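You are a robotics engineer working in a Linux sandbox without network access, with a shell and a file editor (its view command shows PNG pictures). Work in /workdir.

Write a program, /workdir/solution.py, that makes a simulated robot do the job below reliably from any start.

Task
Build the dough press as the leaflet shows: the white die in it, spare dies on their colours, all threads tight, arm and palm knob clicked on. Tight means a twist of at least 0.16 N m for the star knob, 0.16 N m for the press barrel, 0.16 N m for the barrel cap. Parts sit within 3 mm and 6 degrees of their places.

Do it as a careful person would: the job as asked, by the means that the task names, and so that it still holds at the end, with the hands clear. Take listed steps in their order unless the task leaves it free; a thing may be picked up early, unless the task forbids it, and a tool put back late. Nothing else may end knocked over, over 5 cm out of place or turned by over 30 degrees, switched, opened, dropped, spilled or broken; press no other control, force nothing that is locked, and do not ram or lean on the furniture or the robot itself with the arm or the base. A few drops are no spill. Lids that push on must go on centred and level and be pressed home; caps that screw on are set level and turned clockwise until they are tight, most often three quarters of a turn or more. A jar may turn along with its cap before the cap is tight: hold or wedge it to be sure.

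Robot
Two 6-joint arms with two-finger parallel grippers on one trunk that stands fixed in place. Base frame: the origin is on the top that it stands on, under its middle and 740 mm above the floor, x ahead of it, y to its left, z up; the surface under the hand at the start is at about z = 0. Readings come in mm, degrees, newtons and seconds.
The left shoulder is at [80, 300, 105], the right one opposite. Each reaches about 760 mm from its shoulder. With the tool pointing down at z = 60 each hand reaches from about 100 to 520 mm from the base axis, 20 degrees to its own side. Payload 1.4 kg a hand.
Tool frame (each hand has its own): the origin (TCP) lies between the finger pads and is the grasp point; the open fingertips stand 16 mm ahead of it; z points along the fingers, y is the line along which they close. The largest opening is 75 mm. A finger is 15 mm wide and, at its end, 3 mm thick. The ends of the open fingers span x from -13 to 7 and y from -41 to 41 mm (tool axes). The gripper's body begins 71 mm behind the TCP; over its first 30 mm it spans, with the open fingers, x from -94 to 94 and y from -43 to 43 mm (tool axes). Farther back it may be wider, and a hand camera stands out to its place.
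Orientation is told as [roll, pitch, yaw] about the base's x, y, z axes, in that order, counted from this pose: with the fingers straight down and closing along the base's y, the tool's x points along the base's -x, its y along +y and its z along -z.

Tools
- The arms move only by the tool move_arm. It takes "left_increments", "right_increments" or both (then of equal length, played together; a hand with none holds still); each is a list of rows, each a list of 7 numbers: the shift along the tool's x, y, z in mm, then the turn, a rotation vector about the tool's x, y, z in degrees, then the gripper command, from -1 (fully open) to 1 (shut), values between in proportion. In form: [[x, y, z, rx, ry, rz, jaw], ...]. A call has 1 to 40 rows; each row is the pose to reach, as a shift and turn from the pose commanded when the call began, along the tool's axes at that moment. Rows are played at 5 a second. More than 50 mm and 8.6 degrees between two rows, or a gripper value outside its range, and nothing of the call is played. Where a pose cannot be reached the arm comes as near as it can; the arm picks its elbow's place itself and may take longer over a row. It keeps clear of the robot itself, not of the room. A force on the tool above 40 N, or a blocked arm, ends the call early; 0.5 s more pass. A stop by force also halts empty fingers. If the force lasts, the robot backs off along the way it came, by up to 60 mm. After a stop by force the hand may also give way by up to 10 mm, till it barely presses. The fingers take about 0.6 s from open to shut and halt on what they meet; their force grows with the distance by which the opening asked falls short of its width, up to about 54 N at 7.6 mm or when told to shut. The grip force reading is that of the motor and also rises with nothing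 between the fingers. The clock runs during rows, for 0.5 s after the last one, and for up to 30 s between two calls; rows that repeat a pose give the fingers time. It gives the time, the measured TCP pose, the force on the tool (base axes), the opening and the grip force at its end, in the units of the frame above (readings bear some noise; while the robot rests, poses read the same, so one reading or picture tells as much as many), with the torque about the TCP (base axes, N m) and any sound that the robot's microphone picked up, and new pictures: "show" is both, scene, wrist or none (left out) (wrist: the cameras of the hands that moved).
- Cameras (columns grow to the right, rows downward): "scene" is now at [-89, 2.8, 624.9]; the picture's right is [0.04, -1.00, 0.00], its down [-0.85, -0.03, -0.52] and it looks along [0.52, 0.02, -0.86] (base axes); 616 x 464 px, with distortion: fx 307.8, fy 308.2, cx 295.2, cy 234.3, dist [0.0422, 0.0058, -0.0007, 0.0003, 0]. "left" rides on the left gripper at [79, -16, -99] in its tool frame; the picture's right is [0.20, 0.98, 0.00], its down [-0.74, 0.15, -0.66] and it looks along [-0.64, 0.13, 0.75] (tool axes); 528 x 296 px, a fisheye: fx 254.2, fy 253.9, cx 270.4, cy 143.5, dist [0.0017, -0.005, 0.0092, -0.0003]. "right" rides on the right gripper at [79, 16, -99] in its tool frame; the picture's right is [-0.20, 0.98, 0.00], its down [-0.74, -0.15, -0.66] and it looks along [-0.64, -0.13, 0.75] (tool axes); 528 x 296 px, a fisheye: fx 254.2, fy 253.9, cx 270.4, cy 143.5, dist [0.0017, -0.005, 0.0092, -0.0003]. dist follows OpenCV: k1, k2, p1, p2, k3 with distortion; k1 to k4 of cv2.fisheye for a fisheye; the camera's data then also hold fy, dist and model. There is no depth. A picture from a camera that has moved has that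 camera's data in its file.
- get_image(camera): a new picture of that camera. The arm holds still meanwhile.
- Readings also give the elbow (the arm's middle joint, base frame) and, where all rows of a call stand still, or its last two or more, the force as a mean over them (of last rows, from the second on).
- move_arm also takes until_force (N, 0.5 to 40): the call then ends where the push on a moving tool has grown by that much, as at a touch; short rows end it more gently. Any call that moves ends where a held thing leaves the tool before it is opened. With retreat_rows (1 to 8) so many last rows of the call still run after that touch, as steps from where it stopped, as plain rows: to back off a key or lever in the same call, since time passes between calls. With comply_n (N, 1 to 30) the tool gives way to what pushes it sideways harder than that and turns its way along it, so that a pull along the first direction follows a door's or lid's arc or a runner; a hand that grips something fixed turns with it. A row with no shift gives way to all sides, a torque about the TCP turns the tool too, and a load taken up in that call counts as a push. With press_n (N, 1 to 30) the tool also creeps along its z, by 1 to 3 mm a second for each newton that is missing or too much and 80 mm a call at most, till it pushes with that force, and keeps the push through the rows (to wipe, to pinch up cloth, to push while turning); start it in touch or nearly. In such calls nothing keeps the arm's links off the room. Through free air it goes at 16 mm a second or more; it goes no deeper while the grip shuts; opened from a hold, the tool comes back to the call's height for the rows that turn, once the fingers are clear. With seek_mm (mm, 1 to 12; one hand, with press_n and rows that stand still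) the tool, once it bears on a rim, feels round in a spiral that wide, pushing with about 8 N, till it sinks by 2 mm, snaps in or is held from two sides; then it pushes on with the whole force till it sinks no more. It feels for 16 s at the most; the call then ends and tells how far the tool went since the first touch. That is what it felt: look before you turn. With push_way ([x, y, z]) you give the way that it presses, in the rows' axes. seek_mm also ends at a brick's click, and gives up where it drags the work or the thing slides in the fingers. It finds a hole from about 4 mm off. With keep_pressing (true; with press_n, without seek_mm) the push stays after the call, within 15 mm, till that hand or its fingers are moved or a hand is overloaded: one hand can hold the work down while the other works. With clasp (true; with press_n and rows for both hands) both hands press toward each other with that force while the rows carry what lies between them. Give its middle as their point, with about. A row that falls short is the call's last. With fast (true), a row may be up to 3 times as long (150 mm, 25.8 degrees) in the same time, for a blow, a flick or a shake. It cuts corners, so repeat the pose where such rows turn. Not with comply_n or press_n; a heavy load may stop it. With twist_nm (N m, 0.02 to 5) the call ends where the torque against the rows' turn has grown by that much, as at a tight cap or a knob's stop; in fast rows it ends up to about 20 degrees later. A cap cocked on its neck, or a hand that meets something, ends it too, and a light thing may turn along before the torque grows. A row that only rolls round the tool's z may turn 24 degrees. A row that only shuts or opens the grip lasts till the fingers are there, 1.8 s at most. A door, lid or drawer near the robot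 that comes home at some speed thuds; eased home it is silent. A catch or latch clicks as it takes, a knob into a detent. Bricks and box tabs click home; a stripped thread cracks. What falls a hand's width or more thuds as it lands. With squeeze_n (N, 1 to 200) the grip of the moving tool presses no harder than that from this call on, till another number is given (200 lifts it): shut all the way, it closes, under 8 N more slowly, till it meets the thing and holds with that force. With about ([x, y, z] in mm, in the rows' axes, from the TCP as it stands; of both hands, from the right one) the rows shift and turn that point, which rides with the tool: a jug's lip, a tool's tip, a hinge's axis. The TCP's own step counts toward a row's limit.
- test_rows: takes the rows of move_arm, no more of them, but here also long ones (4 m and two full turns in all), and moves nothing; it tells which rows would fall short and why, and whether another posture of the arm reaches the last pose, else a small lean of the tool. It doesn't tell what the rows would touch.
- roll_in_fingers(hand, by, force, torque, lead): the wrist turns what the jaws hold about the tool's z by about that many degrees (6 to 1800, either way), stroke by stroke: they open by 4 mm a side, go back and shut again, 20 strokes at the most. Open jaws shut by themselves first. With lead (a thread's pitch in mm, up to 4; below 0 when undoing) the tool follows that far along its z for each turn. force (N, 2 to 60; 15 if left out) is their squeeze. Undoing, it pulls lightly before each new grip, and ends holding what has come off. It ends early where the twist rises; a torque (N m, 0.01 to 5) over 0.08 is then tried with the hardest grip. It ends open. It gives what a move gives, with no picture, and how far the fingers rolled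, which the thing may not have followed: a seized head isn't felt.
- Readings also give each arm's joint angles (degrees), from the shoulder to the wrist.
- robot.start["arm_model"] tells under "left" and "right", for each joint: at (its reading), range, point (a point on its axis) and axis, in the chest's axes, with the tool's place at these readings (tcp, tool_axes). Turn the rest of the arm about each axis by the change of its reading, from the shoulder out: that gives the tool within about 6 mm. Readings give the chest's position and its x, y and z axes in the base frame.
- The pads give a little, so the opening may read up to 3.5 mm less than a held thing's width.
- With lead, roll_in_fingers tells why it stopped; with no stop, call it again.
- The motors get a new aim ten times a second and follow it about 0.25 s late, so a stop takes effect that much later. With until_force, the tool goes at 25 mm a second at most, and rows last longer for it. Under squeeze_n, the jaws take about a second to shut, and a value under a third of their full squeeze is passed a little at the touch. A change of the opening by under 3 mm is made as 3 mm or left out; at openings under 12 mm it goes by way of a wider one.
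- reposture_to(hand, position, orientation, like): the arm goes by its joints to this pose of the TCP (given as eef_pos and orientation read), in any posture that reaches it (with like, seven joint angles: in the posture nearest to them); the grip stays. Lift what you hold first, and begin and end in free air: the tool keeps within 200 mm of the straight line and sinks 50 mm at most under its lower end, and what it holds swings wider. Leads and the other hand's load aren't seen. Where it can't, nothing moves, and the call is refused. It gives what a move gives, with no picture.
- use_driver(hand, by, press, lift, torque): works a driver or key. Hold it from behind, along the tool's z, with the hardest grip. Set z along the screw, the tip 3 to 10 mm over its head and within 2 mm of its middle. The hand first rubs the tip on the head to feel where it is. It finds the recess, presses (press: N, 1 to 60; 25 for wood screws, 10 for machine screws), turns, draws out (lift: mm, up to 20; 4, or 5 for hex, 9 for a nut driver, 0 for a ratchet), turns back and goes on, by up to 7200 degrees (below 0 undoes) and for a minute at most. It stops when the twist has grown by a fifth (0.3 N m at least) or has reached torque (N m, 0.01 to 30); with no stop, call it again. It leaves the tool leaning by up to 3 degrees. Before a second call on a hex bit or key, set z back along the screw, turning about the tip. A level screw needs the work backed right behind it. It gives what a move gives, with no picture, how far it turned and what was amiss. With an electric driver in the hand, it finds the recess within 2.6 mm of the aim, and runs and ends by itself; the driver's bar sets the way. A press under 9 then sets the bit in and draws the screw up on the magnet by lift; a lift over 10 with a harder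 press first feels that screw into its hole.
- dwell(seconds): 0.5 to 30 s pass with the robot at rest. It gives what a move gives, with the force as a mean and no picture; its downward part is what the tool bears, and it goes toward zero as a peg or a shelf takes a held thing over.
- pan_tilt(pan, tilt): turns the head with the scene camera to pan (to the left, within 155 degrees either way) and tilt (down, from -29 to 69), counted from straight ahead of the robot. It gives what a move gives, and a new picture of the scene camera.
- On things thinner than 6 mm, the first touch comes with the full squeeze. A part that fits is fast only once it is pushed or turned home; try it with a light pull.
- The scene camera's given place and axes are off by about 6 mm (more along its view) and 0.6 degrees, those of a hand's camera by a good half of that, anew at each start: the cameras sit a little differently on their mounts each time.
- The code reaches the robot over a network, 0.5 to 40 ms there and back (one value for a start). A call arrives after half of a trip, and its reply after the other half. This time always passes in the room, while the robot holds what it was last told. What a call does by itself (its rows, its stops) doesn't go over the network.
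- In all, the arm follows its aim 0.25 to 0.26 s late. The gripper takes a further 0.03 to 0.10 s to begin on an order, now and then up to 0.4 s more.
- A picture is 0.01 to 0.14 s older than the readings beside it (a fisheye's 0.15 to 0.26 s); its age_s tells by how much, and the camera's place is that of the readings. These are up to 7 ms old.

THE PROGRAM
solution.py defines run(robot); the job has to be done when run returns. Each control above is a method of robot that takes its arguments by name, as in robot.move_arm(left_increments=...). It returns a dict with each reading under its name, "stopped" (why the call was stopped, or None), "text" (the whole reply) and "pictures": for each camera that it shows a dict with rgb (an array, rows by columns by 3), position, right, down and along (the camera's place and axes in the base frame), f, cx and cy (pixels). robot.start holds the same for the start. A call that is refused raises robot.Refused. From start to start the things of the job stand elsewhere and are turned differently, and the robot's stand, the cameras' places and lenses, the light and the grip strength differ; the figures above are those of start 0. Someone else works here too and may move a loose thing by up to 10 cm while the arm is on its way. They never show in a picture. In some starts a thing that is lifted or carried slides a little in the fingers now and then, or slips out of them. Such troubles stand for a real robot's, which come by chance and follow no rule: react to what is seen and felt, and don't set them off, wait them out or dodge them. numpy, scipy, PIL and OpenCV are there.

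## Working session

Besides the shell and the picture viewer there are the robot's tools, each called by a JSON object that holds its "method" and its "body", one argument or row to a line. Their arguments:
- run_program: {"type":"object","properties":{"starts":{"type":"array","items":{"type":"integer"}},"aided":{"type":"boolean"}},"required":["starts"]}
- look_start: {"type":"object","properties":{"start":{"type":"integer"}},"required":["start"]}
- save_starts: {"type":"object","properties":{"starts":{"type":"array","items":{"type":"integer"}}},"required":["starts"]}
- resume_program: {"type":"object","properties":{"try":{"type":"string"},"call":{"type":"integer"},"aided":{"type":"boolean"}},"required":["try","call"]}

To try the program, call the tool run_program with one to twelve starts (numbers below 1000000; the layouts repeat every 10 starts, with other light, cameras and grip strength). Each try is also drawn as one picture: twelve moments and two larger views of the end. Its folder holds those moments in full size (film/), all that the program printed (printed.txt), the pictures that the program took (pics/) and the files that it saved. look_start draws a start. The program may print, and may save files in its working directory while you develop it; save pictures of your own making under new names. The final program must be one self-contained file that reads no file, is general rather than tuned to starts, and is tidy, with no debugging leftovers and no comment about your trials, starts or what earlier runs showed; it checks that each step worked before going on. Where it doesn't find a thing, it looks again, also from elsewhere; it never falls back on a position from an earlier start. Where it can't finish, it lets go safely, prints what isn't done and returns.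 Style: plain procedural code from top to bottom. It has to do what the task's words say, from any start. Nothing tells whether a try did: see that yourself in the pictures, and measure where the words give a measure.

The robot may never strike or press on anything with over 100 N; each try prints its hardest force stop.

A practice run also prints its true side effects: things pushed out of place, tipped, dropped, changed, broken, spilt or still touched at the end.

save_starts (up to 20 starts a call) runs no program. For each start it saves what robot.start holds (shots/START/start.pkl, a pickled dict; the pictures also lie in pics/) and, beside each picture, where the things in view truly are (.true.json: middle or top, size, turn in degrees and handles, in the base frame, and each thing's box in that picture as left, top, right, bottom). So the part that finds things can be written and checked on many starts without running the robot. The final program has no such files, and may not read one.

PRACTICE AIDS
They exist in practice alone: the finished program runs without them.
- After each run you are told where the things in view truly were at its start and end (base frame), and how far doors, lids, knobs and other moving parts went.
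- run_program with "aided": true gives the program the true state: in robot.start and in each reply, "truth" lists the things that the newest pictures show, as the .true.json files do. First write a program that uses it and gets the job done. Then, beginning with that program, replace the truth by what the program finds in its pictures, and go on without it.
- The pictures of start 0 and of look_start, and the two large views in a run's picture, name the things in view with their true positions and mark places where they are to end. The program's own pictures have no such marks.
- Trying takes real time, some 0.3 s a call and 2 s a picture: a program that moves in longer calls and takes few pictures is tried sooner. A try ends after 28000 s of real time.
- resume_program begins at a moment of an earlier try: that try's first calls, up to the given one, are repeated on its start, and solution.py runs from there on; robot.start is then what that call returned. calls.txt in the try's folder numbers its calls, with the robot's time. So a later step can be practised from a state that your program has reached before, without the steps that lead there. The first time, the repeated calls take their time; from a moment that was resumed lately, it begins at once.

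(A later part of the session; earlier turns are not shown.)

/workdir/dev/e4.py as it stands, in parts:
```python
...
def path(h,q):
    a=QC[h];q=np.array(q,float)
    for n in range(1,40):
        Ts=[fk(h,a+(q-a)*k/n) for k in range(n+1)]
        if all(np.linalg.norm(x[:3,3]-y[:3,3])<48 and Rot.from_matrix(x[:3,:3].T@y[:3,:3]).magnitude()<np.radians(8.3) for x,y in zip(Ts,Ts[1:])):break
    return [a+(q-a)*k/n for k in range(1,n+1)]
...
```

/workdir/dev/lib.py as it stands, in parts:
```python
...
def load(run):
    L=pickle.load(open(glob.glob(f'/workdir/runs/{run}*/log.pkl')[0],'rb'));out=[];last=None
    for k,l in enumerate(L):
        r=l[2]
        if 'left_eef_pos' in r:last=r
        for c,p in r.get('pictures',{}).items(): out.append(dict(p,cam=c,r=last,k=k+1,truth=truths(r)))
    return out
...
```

View /tmp/a.png

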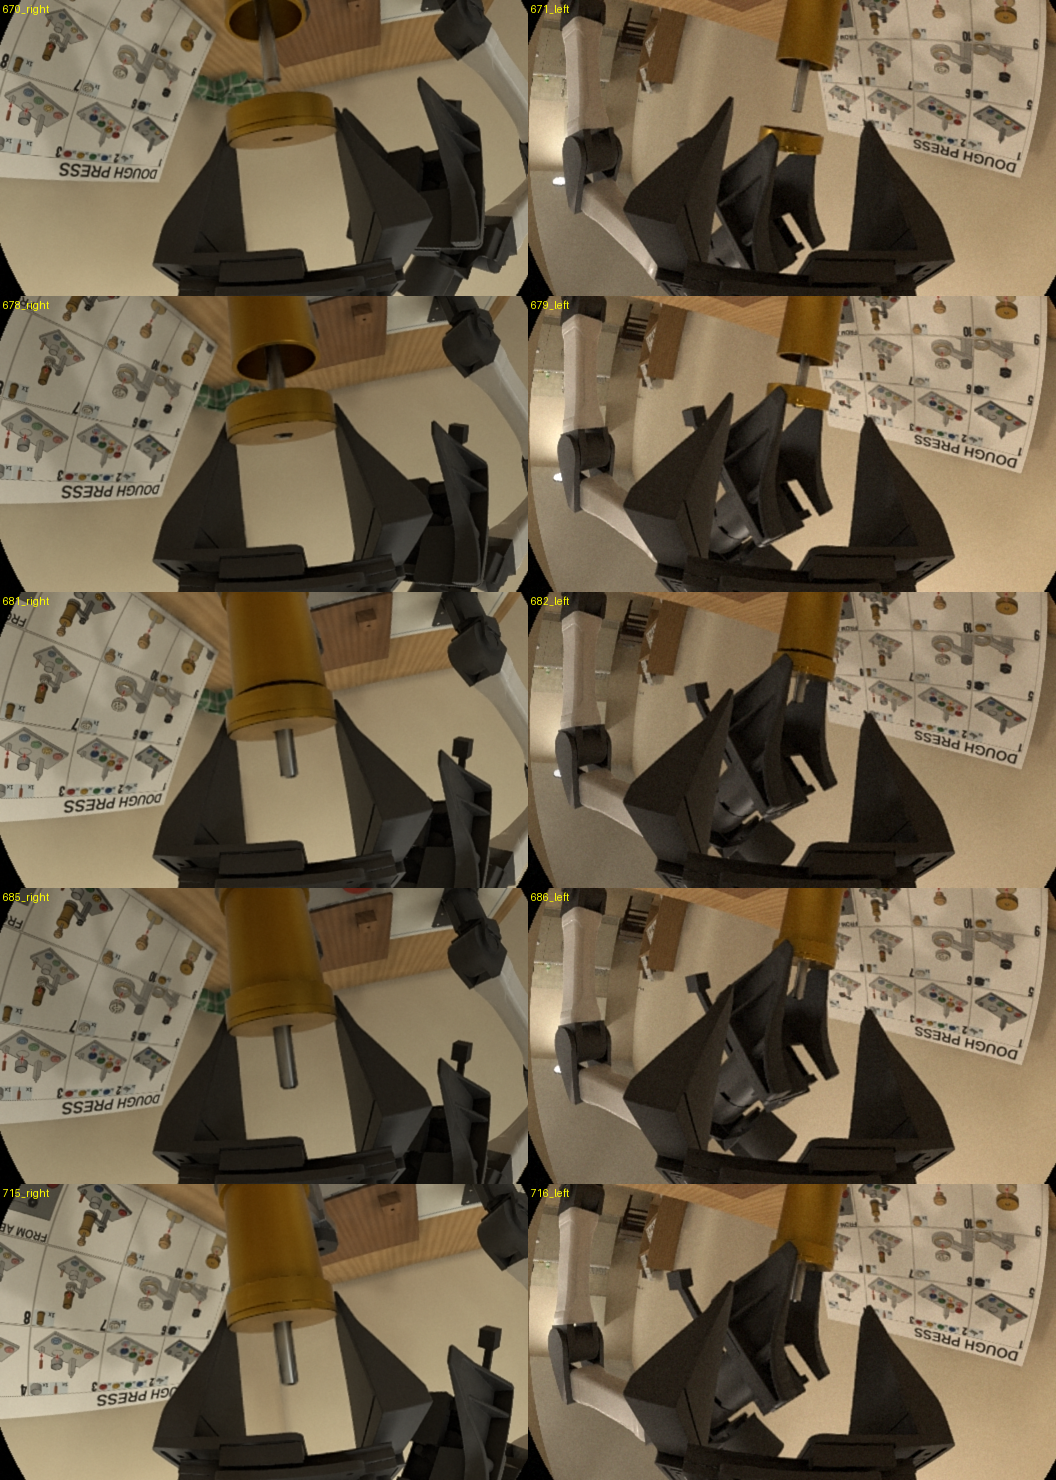

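```bash
cd /workdir/runs/036_start340; n=$(grep -n "does not go in" log.txt | head -1 | cut -d: -f1); sed -n "$((n-100)),$((n+2))p" log.txt | cut -c1-210
```

```text
[661 1139s]   == STUDY barrel cap [-1.2 -2.4 12.7] tilt [0.6 0.1] sd [0.31, 0.25, 0.2] barrel cap c=None yaw None tilt None (call None)
[662 1143s]    move r 8 {'fast': False} [278.4  60.  210.4] e [ 53.  10.  78.  55.  65. -29.] F [-3.9, 0.6, -2.0] [0.08, -0.06, 0.0] op 58.9 
[662 1143s]       want [ 3.4  1.4 10.7] got [ 2.5 -0.4 12.3] tilt [ 0.3 -0.2] f [ 2.  -2.2 -1. ] lead [-0.8  0.3 -0.5  1.1  1.8 -0.5]
[664 1143s] spot stand right None m 0.69 n 11 s 0.5 d [-0.  0.  0. -0.  0. -0.] 
[664 1143s] spot press arm right None  d [0. 0. 0. 0. 0. 0.] 
[664 1143s] spot barrel right True m 0.62 n 47 s 0.4 d [-0.   0.4  0.   0.   0.  -0. ] 
[664 1143s] spot plunger right True m 0.76 n 31 s 0.3 d [ 0.  -0.   0.2 -0.   0.  -0. ] 
[664 1143s] spot stand left  True m 0.70 n 97 s 1.1 d [-0.   0.2  0.   0.  -0.   0. ] 
[664 1143s] spot press arm left  True m 0.59 n 142 s 2.1 d [-0.1 -0.   0.  -0.   0.  -0. ] 
[664 1143s] spot barrel left  True m 0.73 n 145 s 1.0 d [-0.   0.1 -0.   0.   0.   0. ] 
[664 1143s] spot plunger left  True m 0.77 n 29 s 2.6 d [ 0.1 -0.2  0.   0.1  0.1 -0. ] 
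[664 1143s] spot barrel cap right True m 0.72 n 77 s 0.7 d [ 0.2  0.  -0.   0.1  0.  -0. ] 
[664 1143s] spot barrel cap left  True m 0.67 n 64 s 0.5 d [-0.  -0.   0.2 -0.1 -0.   0. ] 
[664 1143s]    agree 0.70
[664 1143s]    agree 0.66
[664 1143s] spot barrel cap right True m 0.76 n 76 s 0.4 d [ 1.8  0.7 -0.4  0.3 -0.2  0.1] 
[664 1143s] spot barrel cap left  True m 0.68 n 65 s 1.8 d [-1.3 -0.5  0.6 -0.2  0.  -0.1] 
[664 1143s]    agree 0.71
[664 1143s]    agree 0.66
[664 1143s]   == STUDY barrel cap [ 2.2 -0.8 12.3] tilt [ 0.4 -0.2] sd [0.32, 0.26, 0.21] barrel cap c=None yaw None tilt None (call None)
[665 1146s]    move r 7 {'fast': False} [270.4  64.2 210.5] e [ 54.  10.  78.  55.  65. -28.] F [4.6, -0.5, 6.0] [-0.19, 0.0, 0.12] op 58.9 
[665 1146s]       want [ 0.1 -3.7 10.3] got [ 0.7 -3.2 12.2] tilt [ 0.4 -0.1] f [-2.5  1.7 -1. ] lead [ 1.1  0.5  1.2 -0.9 -1.6  1.3]
[667 1146s] spot stand right None m 0.84 n 13 s 0.6 d [ 0. -0. -0. -0. -0. -0.] 
[667 1146s] spot press arm right None  d [ 0. -0.  0. -0. -0.  0.] 
[667 1146s] spot barrel right True m 0.63 n 52 s 0.6 d [0.  0.5 0.  0.  0.  0. ] 
[667 1146s] spot plunger right True m 0.76 n 29 s 10.4 d [ 0.  -0.7  0.2  0.5 -0.1  0.2] 
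[667 1146s] spot stand left  True m 0.71 n 96 s 0.9 d [-0. -0. -0. -0. -0.  0.] 
[667 1146s] spot press arm left  True m 0.59 n 144 s 2.2 d [-0.1 -0.1 -0.  -0.   0.  -0. ] 
[667 1146s] spot barrel left  True m 0.75 n 154 s 3.7 d [ 0.   0.2 -0.1  0.   0.   0. ] 
[667 1146s] spot plunger left  True m 0.79 n 28 s 7.8 d [ 0.2 -0.4  0.1  0.1  0.1  0. ] 
[667 1146s] spot barrel cap right True m 0.74 n 78 s 2.6 d [ 0.3  0.4  0.1 -0.5  0.2  0. ] 
[667 1146s] spot barrel cap left  True m 0.68 n 68 s 0.4 d [-0.2 -0.   0.1 -0.  -0.1  0. ] 
[667 1146s]    agree 0.68
[667 1146s]    agree 0.68
[667 1146s] spot barrel cap right True m 0.73 n 77 s 0.2 d [ 1.1  0.3 -0.3  0.2  0.1  0.1] 
[667 1146s] spot barrel cap left  True m 0.68 n 68 s 1.7 d [-1.1 -0.4  0.3 -0.3 -0.  -0.1] 
[667 1146s]    agree 0.70
[667 1146s]    agree 0.67
[667 1146s]   == STUDY barrel cap [ 0.4 -2.8 12.2] tilt [ 0.  -0.2] sd [0.31, 0.26, 0.21] barrel cap c=None yaw None tilt None (call None)
[668 1150s]    move r 8 {'fast': False} [276.1  60.9 210.2] e [ 53.  10.  79.  55.  64. -28.] F [-1.8, 3.2, 4.6] [-0.13, 0.03, -0.11] op 58.9 
[668 1150s]       want [ 4.   1.  10.2] got [ 0.6 -3.2 12.1] tilt [0.6 0.3] f [ 2.3 -2.  -1. ] lead [-1.1  0.5  1.3  0.5  2.1 -1.2]
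[670 1150s] spot stand right None m 0.80 n 11 s 0.2 d [ 0.  0.  0. -0. -0. -0.] 
[670 1150s] spot press arm right None  d [-0.  0.  0. -0. -0. -0.] 
[670 1150s] spot barrel right True m 0.59 n 55 s 1.3 d [ 0.2  0.1 -0.3 -0.   0.  -0. ] 
[670 1150s] spot plunger right True m 0.80 n 29 s 5.3 d [-0.  -0.5 -0.1  0.4 -0.1  0.1] 
[670 1150s] spot stand left  True m 0.68 n 96 s 1.5 d [ 0.1 -0.  -0.  -0.  -0.   0. ] 
[670 1150s] spot press arm left  True m 0.59 n 140 s 1.5 d [-0.  -0.1  0.  -0.  -0.  -0. ] 
[670 1150s] spot barrel left  True m 0.76 n 150 s 1.6 d [-0.   0.2  0.  -0.  -0.   0. ] 
[670 1150s] spot plunger left  True m 0.83 n 28 s 6.7 d [ 0.2 -0.4  0.1  0.1  0.1  0. ] 
[670 1150s] spot barrel cap right True m 0.71 n 76 s 1.0 d [ 0.1 -0.3 -0.2  0.4  0.1 -0. ] 
[670 1150s] spot barrel cap left  True m 0.64 n 68 s 1.1 d [-0.3 -0.   0.2 -0.2 -0.  -0. ] 
[670 1150s]    agree 0.70
[670 1150s]    agree 0.63
[670 1150s] spot barrel cap right True m 0.74 n 75 s 0.5 d [ 1.8  0.7 -0.6  0.6 -0.1  0.1] 
[670 1150s] spot barrel cap left  True m 0.64 n 68 s 3.2 d [-1.6 -0.6  0.6 -0.3  0.  -0.1] 
[670 1150s]    agree 0.69
[670 1150s]    agree 0.62
[670 1150s] spot barrel cap right True m 0.74 n 75 s 0.2 d [ 1.9  0.7 -0.6  0.7 -0.1  0.3] 
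[670 1150s] spot barrel cap left  True m 0.63 n 68 s 3.5 d [-1.8 -0.7  0.7 -0.3  0.  -0.2] 
[670 1150s]    agree 0.70
[670 1150s]    agree 0.61
[670 1150s]   == STUDY barrel cap [ 0.7 -2.4 12.5] tilt [0.6 0.7] sd [0.31, 0.26, 0.2] barrel cap c=None yaw None tilt None (call None)
[671 1153s]    move r 8 {'fast': False} [272.7  64.7 210.5] e [ 54.  10.  79.  54.  65. -27.] F [3.4, -3.8, 5.9] [-0.15, 0.02, 0.06] op 58.9 
[671 1153s]       want [-1.7 -2.5 10.5] got [ 0.2 -1.1 12.1] tilt [0.3 0.3] f [-0.3  3.  -1. ] lead [ 1.   0.9  1.  -3.7 -0.4  0.1]
[673 1153s] spot stand right None m 0.83 n 11 s 0.1 d [ 0.  0.  0. -0.  0.  0.] 
[673 1153s] spot press arm right None  d [0. 0. 0. 0. 0. 0.] 
[673 1153s] spot barrel right True m 0.61 n 45 s 1.5 d [ 0.1  0.5 -0.1 -0.  -0.   0. ] 
[673 1153s] spot plunger right True m 0.79 n 29 s 0.6 d [-0.1 -0.1 -0.1  0.1 -0.   0. ] 
[673 1153s] spot stand left  True m 0.69 n 98 s 1.3 d [ 0.  0. -0. -0. -0.  0.] 
[673 1153s] spot press arm left  True m 0.59 n 140 s 1.4 d [-0.1 -0.   0.  -0.   0.  -0. ] 
[673 1153s] spot barrel left  True m 0.78 n 140 s 2.5 d [-0.   0.2  0.  -0.  -0.   0.1] 
[673 1153s] spot plunger left  True m 0.81 n 28 s 0.5 d [ 0.1 -0.1  0.   0.   0.   0. ] 
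[673 1153s] spot barrel cap right True m 0.74 n 75 s 0.5 d [ 0.1 -0.  -0.1  0.1  0.2  0. ] 
[673 1153s] spot barrel cap left  True m 0.70 n 67 s 0.7 d [-0.1 -0.   0.2 -0.1  0.  -0. ] 
[673 1153s]    agree 0.73
[673 1153s]    agree 0.68
[673 1153s] spot barrel cap right True m 0.74 n 75 s 0.1 d [ 0.8  0.3 -0.3  0.3  0.3  0.1] 
[673 1153s] spot barrel cap left  True m 0.69 n 69 s 1.3 d [-0.8 -0.3  0.4 -0.2  0.  -0. ] 
[673 1153s]    agree 0.73
[673 1153s]    agree 0.68
[673 1153s]   == STUDY barrel cap [ 0.2 -1.4 12.3] tilt [0.2 0.4] sd [0.31, 0.26, 0.2] barrel cap c=None yaw None tilt None (call None)
[674 1157s]    move r 8 {'fast': False} [278.2  62.4 210.2] e [ 53.  11.  78.  54.  64. -28.] F [-8.2, -6.1, -2.5] [0.01, 0.06, -0.08] op 58.9 
[674 1157s]       want [-0.7  4.  10.3] got [-0.3 -0.5 11.9] tilt [0.3 0.6] f [ 2.9  0.7 -1. ] lead [-0.7  1.5 -1.2 -3.   1.5 -1.8]
[676 1157s] spot stand right None m 0.71 n 11 s 0.3 d [ 0. -0.  0. -0.  0.  0.] 
[676 1157s] spot press arm right None  d [-0.  0.  0.  0. -0.  0.] 
[676 1157s] spot barrel right True m 0.64 n 45 s 1.7 d [ 0.2  0.1 -0.1 -0.1 -0.   0. ] 
[676 1157s] spot plunger right True m 0.76 n 29 s 0.2 d [-0.   0.  -0.1 -0.   0.  -0. ] 
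[676 1157s] spot stand left  True m 0.69 n 99 s 1.1 d [ 0. -0. -0. -0. -0.  0.] 
[676 1157s] spot press arm left  True m 0.58 n 142 s 1.4 d [-0.1 -0.  -0.  -0.   0.  -0. ] 
[676 1157s] spot barrel left  True m 0.78 n 136 s 2.7 d [-0.   0.2 -0.  -0.  -0.   0. ] 
[676 1157s] spot plunger left  True m 0.76 n 28 s 0.2 d [-0.  0. -0. -0. -0. -0.] 
[676 1157s] spot barrel cap right True m 0.74 n 76 s 0.2 d [ 0.1  0.1 -0.1  0.1  0.1  0. ] 
[676 1157s] spot barrel cap left  True m 0.67 n 65 s 1.3 d [ 0.  -0.   0.3 -0.1 -0.   0. ] 
[676 1157s]    agree 0.73
[676 1157s]    agree 0.64
[676 1157s] spot barrel cap right True m 0.75 n 76 s 0.0 d [ 0.5  0.2 -0.2  0.1  0.1  0. ] 
[676 1157s] spot barrel cap left  True m 0.67 n 67 s 1.5 d [-0.4 -0.2  0.5 -0.2 -0.  -0. ] 
[676 1157s]    agree 0.73
[676 1157s]    agree 0.65
[676 1157s]   == STUDY barrel cap [-0.4 -0.8 12.2] tilt [0.2 0.4] sd [0.31, 0.26, 0.21] barrel cap c=None yaw None tilt None (call None)
[676 1157s] TROUBLE ('barrel cap',) the barrel cap does not go in
[676 1157s] >> withdraw left
[677 1159s]    move l 1 {'fast': False} [213.3 163.4 231.3] e [ -1. -38. 124.  60.  29.  -8.] F [-0.7, -0.4, 0.1] [-0.01, 0.04, -0.02] op 74.9 
```

```bash
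cd /workdir; cat src/40_belief.py; grep -n "barrel\|plunger" src/20_shapes.py
```

```text
# ---------------------------------------------------------------- what is known
# One Kalman filter holds the arms' errors and the poses of cameras and things. Each pose is given in the frame of
# what the thing is on (None: the table), and has six rows of the covariance.

BENDS = np.array([0, 0, 0, 0, 0, 0, 0, 0.8, 0.8, 3, 4, 0, -0.22, -0.04, -0.03, -0.04, -0.14, -0.12])
BEND_DOUBT = np.array([0.9, 0.6, 0.6, 3.8, 2, 3.3, 0, 1, 1, 2, 2, 0, 0.05, 0.03, 0.03, 0.04, 0.04, 0.04])
WOBBLE = spread(0.5, 0.18)
MOUNT = spread((2.5, 2.5, 4.5), 0.35)
NUDGED = spread((3, 3, 0.2), (0.2, 0.2, 3))
SLID = spread(3, 4)
LEVEL = spread((4, 4, 0.7), (1.5, 1.5, 7))


def new_rows(cov):
    """Adds rows to the filter and returns their slice."""
    n = len(JOB['cov'])
    JOB['cov'] = np.pad(JOB['cov'], (0, len(cov)))
    JOB['cov'][n:, n:] = cov
    return slice(n, n + len(cov))


def believe(name, pose, cov, on=None):
    """Sets where a thing is, and forgets what was known of it."""
    rows = JOB['things'][name]['rows'] if name in JOB['things'] else new_rows(cov)
    JOB['cov'][rows] = JOB['cov'][:, rows] = 0
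    JOB['cov'][rows, rows] = cov
    JOB['things'][name] = {'pose': pose, 'on': on, 'rows': rows}


def doubt(name, cov):
    rows = JOB['things'][name]['rows']
    JOB['cov'][rows, rows] += cov


def read_pose(hand):
    reading = JOB['reading']
    roll, pitch, yaw = reading[hand + '_orientation']
    return shift(*reading[hand + '_eef_pos']) @ turn('z', yaw) @ turn('y', pitch) @ turn('x', roll) @ DOWN


def given_pose(picture):
    T = shift(*picture['position'])
    left, _, right = np.linalg.svd(np.array([picture['right'], picture['down'], picture['along']]).T)
    T[:3, :3] = left @ right
    return T


def bend_terms(hand, q, strain):
    """What a joint's true angle differs from its motor's by: an offset, sag under the hand's weight, and play."""
    return np.c_[np.eye(6), np.diag(joint_twists(hand, q)[1]), np.diag(np.tanh(np.broadcast_to(strain, 6) / 0.4))]


def posture(hand):
    """The true joint angles. The readings' origin is off too, which is told as a shift of the arm's foot."""
    arm, foot = JOB[hand], where(hand + ' foot')
    bends = bend_terms(hand, arm['motors'], arm['command'] - arm['motors']) @ arm['bends'] - 0.08 * arm['push']
    return inverse(hand, inv(foot) @ forward(hand, inverse(hand, foot @ forward(hand, arm['motors'])) + bends))


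def locate(name):
    """A thing's pose, and the twist by which each row of the filter moves it."""
    if name is None:
        return np.eye(4), np.zeros((6, len(JOB['cov'])))
    thing = JOB['things'][name]
    T, slopes = locate(thing['on'])
    if name in SIDE:
        arm, q = JOB[name], posture(name)
        slopes[:, arm['rows']] = adjoint(T) @ joint_twists(name, q)[0] @ bend_terms(name, q, arm['command'] - arm['motors'])
        T = T @ forward(name, q)
    T = T @ thing['pose']
    slopes[:, thing['rows']] += adjoint(T)
    return T, slopes


def where(name):
    if name is None:
        return np.eye(4)
    thing = JOB['things'][name]
    return where(thing['on']) @ (forward(name, posture(name)) @ thing['pose'] if name in SIDE else thing['pose'])


def relative(name, to):
    """A thing's pose in another's frame, the slopes of that pose, and its uncertainty."""
    (T, slopes), (base, base_slopes) = locate(name), locate(to)
    slopes = adjoint(inv(T)) @ (slopes - base_slopes)
    return inv(base) @ T, slopes, slopes @ JOB['cov'] @ slopes.T


def learn(name, to, measured, information, pull=np.zeros(6)):
    """Takes in a measurement of a thing's pose in another's frame."""
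    change = np.zeros(len(JOB['cov']))
    for _ in range(2):
        T, slopes, cov = relative(name, to)
        gain = JOB['cov'] @ slopes.T @ inv(np.eye(6) + information @ cov)
        step = gain @ (information @ (untwist(inv(T) @ measured) + slopes @ change) + pull) - change
        change += step
        for thing in JOB['things'].values():
            thing['pose'] = thing['pose'] @ twist(step[thing['rows']])
        for hand in SIDE:
            JOB[hand]['bends'] = JOB[hand]['bends'] + step[JOB[hand]['rows']]
    cov = JOB['cov'] - gain @ information @ slopes @ JOB['cov']
    JOB['cov'] = (cov + cov.T) / 2


def learn_fit(name, camera, found, coarseness=1.0):
    """Takes in a fit, allowing for what the shapes and pictures are off by."""
    T, middle = found['pose'], form_of(name)['middle']
    far = norm(apply(T, middle[None])) / 150
    carry = adjoint(shift(*middle))
    floor = carry @ spread(0.15 * far * coarseness, 0.15 * coarseness) @ carry.T
    sight = np.r_[unit(middle - inv(T)[:3, 3]), 0, 0, 0]
    soften = inv(np.eye(6) + found['information'] @ (floor + np.outer(sight, sight) * (0.6 * far * coarseness) ** 2))
    learn(name, camera, T, soften @ found['information'], soften @ found['pull'])


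def fade_wobble(hand):
    """The part of the tool's error that no term explains holds only near the posture in which it was seen."""
    arm, tool = JOB[hand], JOB['things'][hand]
    keep = 0.97 * np.exp(-norm(arm['motors'] - arm['seen at']) / 30)
    arm['seen at'] = arm['motors']
    tool['pose'] = twist(keep * untwist(tool['pose']))
    JOB['cov'][tool['rows']] *= keep
    JOB['cov'][:, tool['rows']] *= keep
    doubt(hand, (1 - keep ** 2) * WOBBLE)


def forget_bends(hand, share):
    rows, cov = JOB[hand]['first doubt']
    JOB['cov'][rows, rows] += share ** 2 * cov


def form_of(name):
    return hand_shape(JOB['reading'][name + '_opening']) if name in SIDE else SHAPES[name]


def known_things():
    return [name for name in SHAPES if not lost(name)]


def loose(name):
    return name in STEPS and JOB['things'][name]['on'] is None


def covers(eye, but, margin=-0.3):
    """The shapes that may hide a thing from a camera at this pose; loose parts are grown by the margin."""
    return [(form_of(name), inv(eye) @ where(name), 1.5 if name in SIDE else margin if loose(name) else -0.3)
            for name in known_things() + list(SIDE) if name not in (*but, *FLAT)] + [(TRUNK, inv(eye), 0)]


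def start_belief():
    """Sets up the filter. The wrists may be off by degrees, but at the start the tools are within mm of where they read."""
    JOB.update({'cov': np.zeros((0, 0)), 'things': {}, 'wood': {}, 'last': {}, 'not at': {}, 'fallen': set(), 'tries': 0, 'done': [],
                'walls': np.array([620.0, 600.0]), 'napkin': NOWHERE[None, :2, 3], 'snapped': False})
    for name in SHAPES:
        believe(name, NOWHERE, spread(0, 0))
    for hand in SIDE:
        motors = inverse(hand, read_pose(hand))
        JOB[hand] = {'motors': motors, 'command': motors, 'seen at': motors, 'bends': BENDS, 'sag': np.zeros(6),
                     'rows': new_rows(np.diag(BEND_DOUBT ** 2)), 'opening': 75.0, 'adrift': True, 'push': np.zeros(6)}
        foot = shift(60, 300 * SIDE[hand])
        believe(hand + ' foot', foot @ turn('y', -0.7) @ inv(foot), adjoint(foot) @ spread(60, (0.4, 0.5, 0)) @ adjoint(foot).T)
        believe(hand, np.eye(4), WOBBLE, hand + ' foot')
        believe(hand + ' camera', inv(read_pose(hand)) @ given_pose(JOB['reading']['pictures'][hand]), MOUNT, hand)
    for hand in SIDE:
        learn(hand, None, read_pose(hand), spread(1 / 2.5, 0))
        rows = slice(JOB[hand]['rows'].start, JOB['things'][hand + ' foot']['rows'].stop)
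        JOB[hand]['first doubt'] = rows, JOB['cov'][rows, rows].copy()
    believe('head', np.eye(4), spread(0, 0))
    believe('scene camera', np.eye(4), spread((5, 5, 9), 0.6), 'head')


148:    'barrel': shape([ring(30, 0), ring(27.9, 0, weight=0.5), ring(30, 12), flanks(30, 0, 12), flanks(26.5, 12, 85),
151:    'plunger': shape([ring(23, 10), ring(23, 0, weight=0.5), flanks(23, 0, 10), flanks(4.9, 10, 115), ring(4.9, 115), ring(4.9, 10)],
153:    'barrel cap': shape([ring(30.2, 16), ring(5.45, 16), ring(30.2, 0, weight=0.6), flanks(30.2, 0, 16)],
```

```bash
cd /workdir/runs; python3 - <<'EOF'
import json,glob,numpy as np,re,os
ends={'341':(269,46),'343':(319,64),'346':(329,56),'348':(261,69)}
for s,(x,y) in ends.items():
    fs=sorted(glob.glob(f'037_start{s}/pics/*.json'),key=lambda f:int(os.path.basename(f).split('_')[0]))
    last=None
    for a,b in zip(fs,fs[1:]):
        na,nb=[int(os.path.basename(f).split('_')[0]) for f in (a,b)]
        ca,cb=[os.path.basename(f).split('_')[1][:-5] for f in (a,b)]
        if nb==na+1 and {ca,cb}=={'left','right'}:
            A,B=[json.load(open(f)) for f in (a,b)]
            pa,pb=np.array(A['position']),np.array(B['position'])
            if na<480: continue
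            key=tuple(np.round(pb/15))
            if key==last: continue
            last=key
            ha,hb=[np.degrees(np.arctan2(y-p[1],x-p[0])) for p in (pa,pb)]
            print(s,na,ca,pa.round(),'%.0f'%ha,cb,pb.round(),'%.0f'%hb,'between %.0f'%abs((ha-hb+180)%360-180))
EOF
```

```text
341 543 right [ 216. -134.  180.] 74 left [ 72. 131. 218.] -23 between 97
341 544 left [ 72. 131. 218.] -23 right [ 216. -133.  180.] 74 between 97
341 545 right [ 216. -133.  180.] 74 left [ 72. 131. 218.] -23 between 97
341 560 right [177. -48. 325.] 46 left [153. 250. 223.] -60 between 106
341 603 right [251. -87. 294.] 82 left [114. 215. 239.] -47 between 130
341 635 right [248. -84. 226.] 81 left [112. 214. 238.] -47 between 128
341 721 right [ 246. -116.  258.] 82 left [129. 202. 269.] -48 between 130
341 722 left [129. 202. 269.] -48 right [ 246. -116.  258.] 82 between 130
341 723 right [ 246. -116.  258.] 82 left [129. 202. 269.] -48 between 130
341 740 right [189. -56. 307.] 52 left [117. 213. 268.] -48 between 100
343 482 left [232. 119. 241.] -32 right [ 187. -177.  228.] 61 between 94
343 499 right [273. -30. 103.] 64 left [125. 201. 138.] -35 between 99
343 626 right [258. -87.  79.] 68 left [103. 154. 160.] -23 between 91
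343 627 left [103. 154. 160.] -23 right [258. -87.  79.] 68 between 91
343 628 right [258. -87.  79.] 68 left [103. 155. 160.] -23 between 91
343 643 left [211. 139. 324.] -35 right [ 250. -154.  224.] 72 between 107
343 670 right [271. -59. 298.] 69 left [159. 238. 239.] -48 between 116
343 805 right [239. -76. 263.] 60 left [161. 238. 212.] -48 between 108
343 806 left [161. 238. 212.] -48 right [239. -76. 264.] 60 between 108
343 807 right [239. -76. 264.] 60 left [161. 238. 212.] -48 between 108
343 824 right [227. -29. 309.] 45 left [163. 241. 266.] -49 between 94
346 483 right [301. -62. 124.] 77 left [145. 191. 147.] -36 between 113
346 580 right [ 286. -122.  110.] 76 left [121. 150. 155.] -24 between 101
346 581 left [121. 150. 155.] -24 right [ 286. -123.  110.] 76 between 101
346 582 right [ 286. -123.  110.] 76 left [121. 150. 155.] -24 between 101
346 597 right [255. -55. 300.] 56 left [178. 229. 212.] -49 between 105
346 629 right [276. -71. 294.] 67 left [180. 229. 238.] -49 between 117
346 739 right [264. -95. 256.] 67 left [179. 226. 207.] -49 between 115
346 740 left [179. 226. 207.] -49 right [264. -95. 256.] 67 between 115
346 741 right [264. -95. 256.] 67 left [179. 226. 207.] -49 between 115
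346 775 left [224. 128. 311.] -35 right [ 227. -154.  254.] 64 between 99
348 483 right [220. -49. 156.] 71 left [128. 210. 339.] -47 between 118
348 555 right [ 211. -111.  177.] 75 left [ 58. 167. 154.] -26 between 100
348 556 left [ 58. 167. 154.] -26 right [ 211. -111.  177.] 75 between 100
348 557 right [ 211. -111.  177.] 75 left [ 58. 167. 154.] -26 between 100
348 574 right [177. -34. 323.] 51 left [157. 272. 208.] -63 between 114
348 608 left [143. 111. 299.] -20 right [ 286. -167.  228.] 96 between 116
348 711 left [119. 130. 264.] -23 right [ 187. -154.  209.] 72 between 95
348 712 right [ 187. -154.  209.] 72 left [119. 130. 264.] -23 between 95
348 713 left [119. 130. 264.] -23 right [ 186. -154.  209.] 72 between 95
348 729 right [182. -34. 307.] 53 left [118. 242. 253.] -50 between 103
```

{"method": "save_starts", "body": {
  "starts": [343]
}}

```text
shots/343: start.pkl, pics/000_scene.true.json, pics/000_right.true.json, pics/000_left.true.json
```

```bash
cd /workdir; cat dev/hooks.py; sed -n 1,171p src/30_vision.py
```

```text
# ================= DEV ONLY
import pickle, time, traceback, os
np.set_printoptions(precision=1,suppress=True,linewidth=220)
DEV={'n':0,'log':open('log.txt','w'),'pics':[],'t0':time.time(),'truth':{},'k':0}
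TRUE={'dough press stand':'stand','dough press leaflet':'leaflet','die board':'left board','press parts board':'right board','steel drip cup':'drip cup','press plunger':'plunger','press barrel':'barrel',**{c+' press die':c+' die' for c in('red','yellow','green','blue','white')}}
def log(*a):
    print('[%d %.0fs]'%(DEV['n'],JOB['reading']['time']),*a,file=DEV['log']);DEV['log'].flush()
def say(*a): log(*a);print('[%d]'%DEV['n'],*a)
def true_pose(n,t):
    R=turn('z',t['yaw']+(90 if n=='leaflet' else 0));c=t['centre']
    if n in('stand','leaflet','left board','right board'): return shift(c[0],c[1],0)@R
    return shift(*c)@R@shift(-53.5*(n=='press arm'),0,-t['size'][2]/2)
def brief(T): return '(%.1f %.1f %.1f | %.1f %.1f yaw %.1f)'%(*T[:3,3],np.degrees(T[0,2]),np.degrees(T[1,2]),angle(T[1,0],T[0,0]))
_act=act
def act(control,**k):
    DEV['n']+=1
    r=_act(control,**k)
    for t in r.get('truth') or []: DEV['truth'][TRUE.get(t['name'],t['name'])]=dict(t,n=DEV['n'])
    extra=[l for l in r['text'].split('\n') if not l.startswith(('time:','left_','right_','chest','head pan','left joints','right joints')) and l.strip()]
    if control=='test_rows': log('  test',r['text'][:200].replace('\n',' / '))
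    elif control!='get_image':
        h=k.get('hand') or ('left' if 'left_increments' in k else 'right')
        o={a:(np.round(b,2).tolist() if a in('push_way','about') else b) for a,b in k.items() if 'increments' not in a and a not in('hand','position','orientation')}
        log('  ',control[:4],h[0],len(k.get(h+'_increments',[])),o or '',where(h)[:3,3],'e',JOB[h]['motors'].round(0),'F',r[h+'_wrist_force'],r[h+'_wrist_torque'],'op',r[h+'_opening'],' / '.join(extra)[:400])
    return r
_take_in=take_in
def take_in(camera,picture):
    p=_take_in(camera,picture);p['fits']=[];p['n']=DEV['n'];flush_pics();DEV['pics'].append(p)
    pickle.dump(({k:v for k,v in JOB.items() if k!='robot' and k!='reading'},{k:v for k,v in JOB['reading'].items() if k!='pictures'},{k:p[k] for k in p if k not in('smooth','channels','level','ridges','fits','maps')},DEV['truth']),open('v%03d.pkl'%DEV['n'],'wb'))
    return p
def flush_pics():
    for p in DEV['pics']:
        im=cv2.resize(np.ascontiguousarray(p['rgb'][...,::-1]),None,fx=2,fy=2,interpolation=cv2.INTER_CUBIC)
        for f in p['fits']:
            for u,g in zip(f['pixels'],f['hits']):
                x,y=np.round((u+.5)*2-.5).astype(int)
                if 0<=x<im.shape[1]-1 and 0<=y<im.shape[0]-1: im[y:y+2,x:x+2]=(0,255,0) if g>.4 else (255,0,255)
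        cv2.imwrite('v%03d.jpg'%p['n'],im[::-1,::-1] if p['model']=='fisheye' else im)
    DEV['pics']=[]
_match=match
def match(name,picture,*a,**k):
    f=_match(name,picture,*a,**k);DEV['last']=f
    if f: picture.setdefault('fits',[]).append(f)
    return f
_spot=spot
def spot(name,picture,*a,**k):
    before=relative(name,picture['camera'])[0];r=_spot(name,picture,*a,**k);f=DEV['last']
    d=untwist(inv(before)@relative(name,picture['camera'])[0]);t=DEV['truth'].get(name);e=''
    if t and t['n']==picture.get('n'):
        c=apply(where(name),np.array([[53.5*(name=='press arm'),0,t['size'][2]/2]]))[0];e='err %s tilt %.0f/%s'%(c-t['centre'],lean(where(name)),t.get('tilt',0))
    log('spot',name,picture['camera'][:5],r,'m %.2f n %d s %.1f'%(f['match'],f['amount'],f['strain']) if f else '','d',d,e)
    return r
def snapshot(tag):
    pickle.dump({k:v for k,v in JOB.items() if k!='robot' and k!='reading'},open('snap%03d.pkl'%DEV['n'],'wb'));log('SNAP',tag)
def guarded(f):
    def run(robot):
        try: f(robot)
        except Exception: say(traceback.format_exc()[-900:])
        flush_pics();pickle.dump(DEV.get('steers'),open('steers.pkl','wb'));say('real %.0f s, sim %.0f s, cpu %.0f s'%(time.time()-DEV['t0'],JOB['reading']['time'],time.process_time()))
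    return run
_glide=glide
def glide(hand,T,*a,**k):
    r=_glide(hand,T,*a,**k);l=load_of(hand)
    if l and norm(offset(l[0])[:2])<12:
        S=seat_of(l[0]);w=inv(S)@T@l[1]
        log('      want',w[:3,3],'got',offset(l[0]),'tilt',np.degrees((inv(S)@where(l[0]))[:2,2]),'f',np.array(k.get('force',0)),'lead',JOB[hand]['command']-JOB[hand]['motors'])
    return r
def seen(name): 
    t=DEV['truth'].get(name,{});return '%s c=%s yaw %s tilt %s (call %s)'%(name,t.get('centre'),t.get('yaw'),t.get('tilt'),t.get('n'))
_swing=swing
def swing(name,h,grip,hs,*c,**k):
    A=seat_of(name);r=_swing(name,h,grip,hs,*c,**k);a,b=hs
    w=inv(A@turn('z',b))@where(h)@inv(grip)
    if b<a: log('      swing %.0f short %.1f'%(b-a,angle(w[1,0],w[0,0])),w[:3,3],'h %.1f'%c[0][1],'tq',r[h+'_wrist_torque'],'grip',r[h+'_grip_force'],'STOP' if r['stopped'] else '')
    return r
_study=study
def study(name,*cameras):
    r=_study(name,*cameras);T=inv(seat_of(name))@where(name);c=relative(name,STEPS[name][0])[2]
    log('  == STUDY',name,offset(name),'tilt',np.degrees(T[:2,2]),'sd',np.sqrt(np.diag(c))[:3].round(2).tolist(),seen(name));return r
_agreement=agreement
def agreement(name,picture):
    r=_agreement(name,picture);log('   agree %.2f'%r);return r
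_steer=steer
def steer(hand,way,rest=2,force=(0,0,0),**k):
    a=JOB[hand];m0=a['motors'].copy();sag=a['sag'].copy();r=_steer(hand,way,rest,force,**k);l=load_of(hand)
    DEV.setdefault('steers',[]).append(dict(n=DEV['n'],hand=hand,way=np.array(way),m0=m0,m=a['motors'],c=a['command'],push=a['push'],sag=sag,rest=rest,force=np.array(force),load=l,u=lead_for(hand,posture(hand),(0,0,1))-lead_for(hand,posture(hand),0),q=posture(hand)))
    return r
def traced(name,show=lambda r:''):
    f=globals()[name]
    def g(*a,**k):
        w=[x if isinstance(x,(str,float,int)) else '.' for x in a];log('>>',name,*w)
        if name=='fit_part': snapshot(a[0])
        r=f(*a,**k);log('<<',name,*w,show(r));return r
    globals()[name]=g
for _n in ('survey','calibrate','fold_napkin','fit_part','withdraw','put_aside','set_down','take_hold_again','surround','check_seat','feel_in','let_go'): traced(_n)
traced('look_closely',str);traced('body_cost',str);traced('grasp',str);traced('line_up',str);traced('watch',str)
traced('plan',lambda r:(r[0],round(angle(np.hypot(r[1]['pose'][0,2],r[1]['pose'][1,2]),-r[1]['pose'][2,2])),r[1]['width'],None if r[2] is None else brief(r[2])))
_scan=scan
def scan(picture,names):
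    was=[n for n in names if lost(n)];_scan(picture,names);picture['fits']=[f for f in picture.get('fits',[]) if f['match']>.5]
    def err(n):
        t=DEV['truth'].get(n);return (apply(where(n),np.array([[53.5*(n=='press arm'),0,t['size'][2]/2]]))[0]-t['centre'])[:2].round().tolist() if t else middle_of(n)
    if was: log('SCAN',picture['camera'],{n:None if lost(n) else err(n) for n in was})
def attempt(action,*a):
    try: action(*a)
    except (RuntimeError,ValueError,JOB['robot'].Refused) as e:
        say('TROUBLE',a,str(e)[:300]);DEV['troubles']=DEV.get('troubles',0)+1
        if DEV['troubles']>DEV.get('most',99): raise Exception('too many troubles')
        return False
    return True
# ---------------------------------------------------------------- matching shapes with pictures
# Here a pose T is that of a shape in the camera's frame, and its uncertainty that of a twist in the shape's own frame.

def project(picture, points):
    k = picture['dist']
    if picture['model'] == 'fisheye':
        r = np.maximum(np.hypot(points[..., 0], points[..., 1]), 1e-9)
        a = np.arctan2(r, points[..., 2])
        scale = a * (1 + a ** 2 * (k[0] + a ** 2 * (k[1] + a ** 2 * (k[2] + a ** 2 * k[3])))) / r
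        x, y = points[..., 0] * scale, points[..., 1] * scale
    else:
        depth = np.maximum(points[..., 2], 1e-3)
        x, y = points[..., 0] / depth, points[..., 1] / depth
        r = np.minimum(x * x + y * y, 9.0)
        scale = 1 + r * (k[0] + r * (k[1] + r * k[4]))
        x, y = x * scale + 2 * k[2] * x * y + k[3] * (r + 2 * x * x), y * scale + 2 * k[3] * x * y + k[2] * (r + 2 * y * y)
    return np.stack([picture['f'] * x + picture['cx'], picture['fy'] * y + picture['cy']], -1)


def in_frame(picture, pixels):
    height, width = picture['rgb'].shape[:2]
    inside = ((pixels > 4) & (pixels < (width - 5, height - 5))).all(-1)
    if picture['model'] == 'fisheye':
        inside &= norm(pixels - (picture['cx'], picture['cy']), axis=-1) < 1.03 * picture['f']
    return inside


def edge_points(form, T):
    """The shape's edge points, those on roundings moved to the outline as the camera sees it."""
    points, ways, radius = form['edges'][:, :3], form['edges'][:, 3:6], form['edges'][:, 6:7]
    sight = inv(T)[:3, 3] - points
    sight -= ways * (sight * ways).sum(1, keepdims=True)
    c = np.clip(radius / (norm(sight, axis=1, keepdims=True) + 1e-9), -1, 1)
    return points + radius * (unit(sight) * c + np.cross(ways, unit(sight)) * np.sqrt(1 - c * c))


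def unhidden(points, others):
    """Which points (in the camera's frame) none of the other shapes hides."""
    free = np.ones(len(points), bool)
    for form, T, grown in others:
        middle = apply(T, form['middle'][None])[0]
        near = np.flatnonzero(free & (norm(np.cross(unit(points), middle), axis=1) < form['size'] + grown))
        if len(near):
            free[near] = ~blocked(form['solids'], apply(inv(T), points[near]), inv(T)[:3, 3], grown)
    return free


def shaded(eye, points, centres, radii):
    """Which points the balls hide from the eye."""
    way, off = (points - eye)[..., None, :], centres - eye[..., None, :]
    along = np.clip((off * way).sum(-1) / (way * way).sum(-1), 0, 1)
    return (norm(along[..., None] * way - off, axis=-1) < radii).any(-1)


def visible(picture, form, T, others):
    points = apply(T, edge_points(form, T))
    index = np.flatnonzero(in_frame(picture, project(picture, points)) & (points[:, 2] > 10))
    index = index[~shaded(np.zeros(3), points[index], *picture['arms'])]
    return index[unhidden(points[index], [(form, T, -0.15)] * form['hides itself'] + others)]


def edge_normals(picture, form, T, index):
    points = edge_points(form, T)[index]
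    pixels = project(picture, apply(T, points))
    way = unit(project(picture, apply(T, points + 0.2 * form['edges'][index, 3:6])) - pixels)
    return points, pixels, np.c_[-way[:, 1], way[:, 0]]


def prepare(picture):
    """Adds to a picture its brightness and colour channels and the strength of its edges in eight directions."""
    smooth = cv2.GaussianBlur(picture['rgb'].astype(np.float32), (0, 0), 0.6)
    channels = smooth @ np.array([[0.33, 0.34, 0.33], [1, -1, 0], [0.5, 0.5, -1]], np.float32).T
    level = cv2.GaussianBlur(channels[..., 0], (0, 0), 2.5) + 25
    gx, gy = (cv2.Sobel(channels, -1, k, 1 - k, scale=1 / 8) / level[..., None] for k in (1, 0))
    even, odd = (gx * gx - gy * gy).sum(-1), 2 * (gx * gy).sum(-1)
    power = np.hypot(even, odd) + 1e-9
    ridges = [power / (power + FAINT ** 2) * (0.5 + 0.5 * (even * np.cos(a) + odd * np.sin(a)) / power) ** 4
              for a in np.arange(8, dtype=np.float32) * np.pi / 4]
    return {**picture, 'smooth': smooth, 'channels': channels, 'level': level, 'ridges': {0: np.array(ridges)}}


def ridge_maps(picture, width):
    if width not in picture['ridges']:
        disc = cv2.getStructuringElement(cv2.MORPH_ELLIPSE, (int(width) | 1,) * 2)
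        maps = np.array([cv2.GaussianBlur(cv2.dilate(m, disc), (0, 0), 0.7 * width) for m in picture['ridges'][0]])
        picture['ridges'][width] = maps - 0.6 * maps.mean(0)
    return picture['ridges'][width]


def search(picture, form, T, cov, others, count):
    """The poses around T whose edges fall best on the picture's, by random search from coarse to fine."""
    index = visible(picture, form, T, others)
    if len(index) < 12:
        return []
    index = index[::max(1, len(index) // 90)]
    points, pixels, normals = edge_normals(picture, form, T, index)
    facing = np.round(angle(normals[:, 1], normals[:, 0]) / 22.5).astype(int) % 8
    weights = form['edges'][index, 7] / form['edges'][index, 7].sum()
    root = np.linalg.cholesky(cov + 1e-8 * np.eye(6))
    random = np.random.default_rng(0)

    def seen_at(draws):
        return project(picture, apply(T @ twist(draws @ root.T), points))

    def merit(draws, width):
        at = np.clip(np.round(seen_at(draws)), 0, np.array(picture['level'].shape[::-1]) - 1).astype(int)
        return ridge_maps(picture, width)[facing, at[..., 1], at[..., 0]] @ weights - 0.002 * (draws ** 2).sum(1)

    draws = random.normal(size=(count, 6))
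    wander = np.sqrt(((seen_at(draws[:40]) - pixels) ** 2).sum(-1).mean()) + 1e-6
    widths = [w for w in (6, 4, 2.5, 1.5, 1) if w <= max(1.5, wander / 2.5)]
    draws = draws[np.argsort(-merit(draws, widths[0]))[:12]]
    for width in widths:
        for _ in range(3):
            steps = random.normal(size=(len(draws), 20, 6)) * random.uniform(0.3, 1.3, (len(draws), 20, 1))
            steps[:, 0] = 0
            tries = draws[:, None] + steps * min(0.7, 1.3 * width / wander)
            merits = merit(tries.reshape(-1, 6), width).reshape(len(draws), -1)
            draws = tries[np.arange(len(draws)), merits.argmax(1)]
        draws = draws[np.argsort(-merits.max(1))[:max(3, len(draws) * 2 // 3)]]
    return list(T @ twist(draws[:2] @ root.T))


FAINT = 0.04
ACROSS = np.arange(-6, 6.01, 0.5)


def nearest_edges(picture, pixels, normals, reach):
    """For each pixel, how far along its normal the picture has an edge, and how clear that is."""
    profiles = 0
    for k in (-1, 0, 1):
        at = (pixels + k * normals[:, ::-1] * (1, -1))[:, None] + normals[:, None] * ACROSS[:, None]
        profiles += cv2.remap(picture['channels'], at.astype(np.float32), None, cv2.INTER_CUBIC, borderMode=cv2.BORDER_REPLICATE)
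    level = cv2.remap(picture['level'], pixels[:, None].astype(np.float32), None, cv2.INTER_LINEAR, borderMode=cv2.BORDER_REPLICATE)
    slope = norm(profiles[:, 2:] - profiles[:, :-2], axis=-1) / (3 * level)
    before, here, after = slope[:, :-2], slope[:, 1:-1], slope[:, 2:]
    peak = (here >= before) & (here > after)
    offset = ACROSS[2:-2] + 0.25 * peak * (before - after) / np.minimum(before - 2 * here + after, -1e-6)
    clear = peak * here ** 2 / (here ** 2 + FAINT ** 2)
    best = np.arange(len(pixels)), (clear * np.sqrt(here) * np.exp(-0.5 * (offset / reach) ** 2)).argmax(1)
    return offset[best], clear[best]


def refine(picture, form, T, expected, cov, others):
    """Draws the shape's edges on to the picture's; gives the pose, how well it matches and what it tells."""
    prior = inv(cov + 1e-8 * np.eye(6))
    for k, reach in enumerate((2.5, 2.0, 1.5, 1.2, 1.0, 0.8, 0.8)):
        if k in (0, 3):
            index = visible(picture, form, T, others)
            if len(index) < 12:
                return None
        points, pixels, normals = edge_normals(picture, form, T, index)
        offset, clear = nearest_edges(picture, pixels, normals, reach)
        slopes = np.stack([((project(picture, apply(T, points + 0.01 * e)) - pixels) * normals).sum(1) * 100 for e in np.eye(3)], 1)
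        slopes = np.c_[slopes, np.radians(np.cross(points, slopes))]
        weights = form['edges'][index, 7]
        trusted = slopes.T * (weights * clear / (1 + (offset / (0.7 * reach)) ** 2) ** 2 / 0.5)
        information, pull = trusted @ slopes, trusted @ offset
        away = untwist(inv(expected) @ T)
        step = np.linalg.solve(information + prior, pull - prior @ away)
        T = T @ twist(step)
    hits = clear * np.exp(-0.5 * (offset / 0.8) ** 2)
    return {'pose': T, 'information': information, 'pull': pull - information @ step, 'match': hits @ weights / weights.sum(),
            'amount': weights.sum(), 'strain': away @ prior @ away, 'pixels': pixels, 'hits': hits}


def fit(picture, form, T, cov, others, count=800):
    fits = [refine(picture, form, start, T, cov, others) for start in search(picture, form, T, cov, others, count) + [T]]
    return max(filter(None, fits), key=lambda f: f['match'] * f['amount'] ** 0.3 * (1 - 0.004 * f['strain']), default=None)
```

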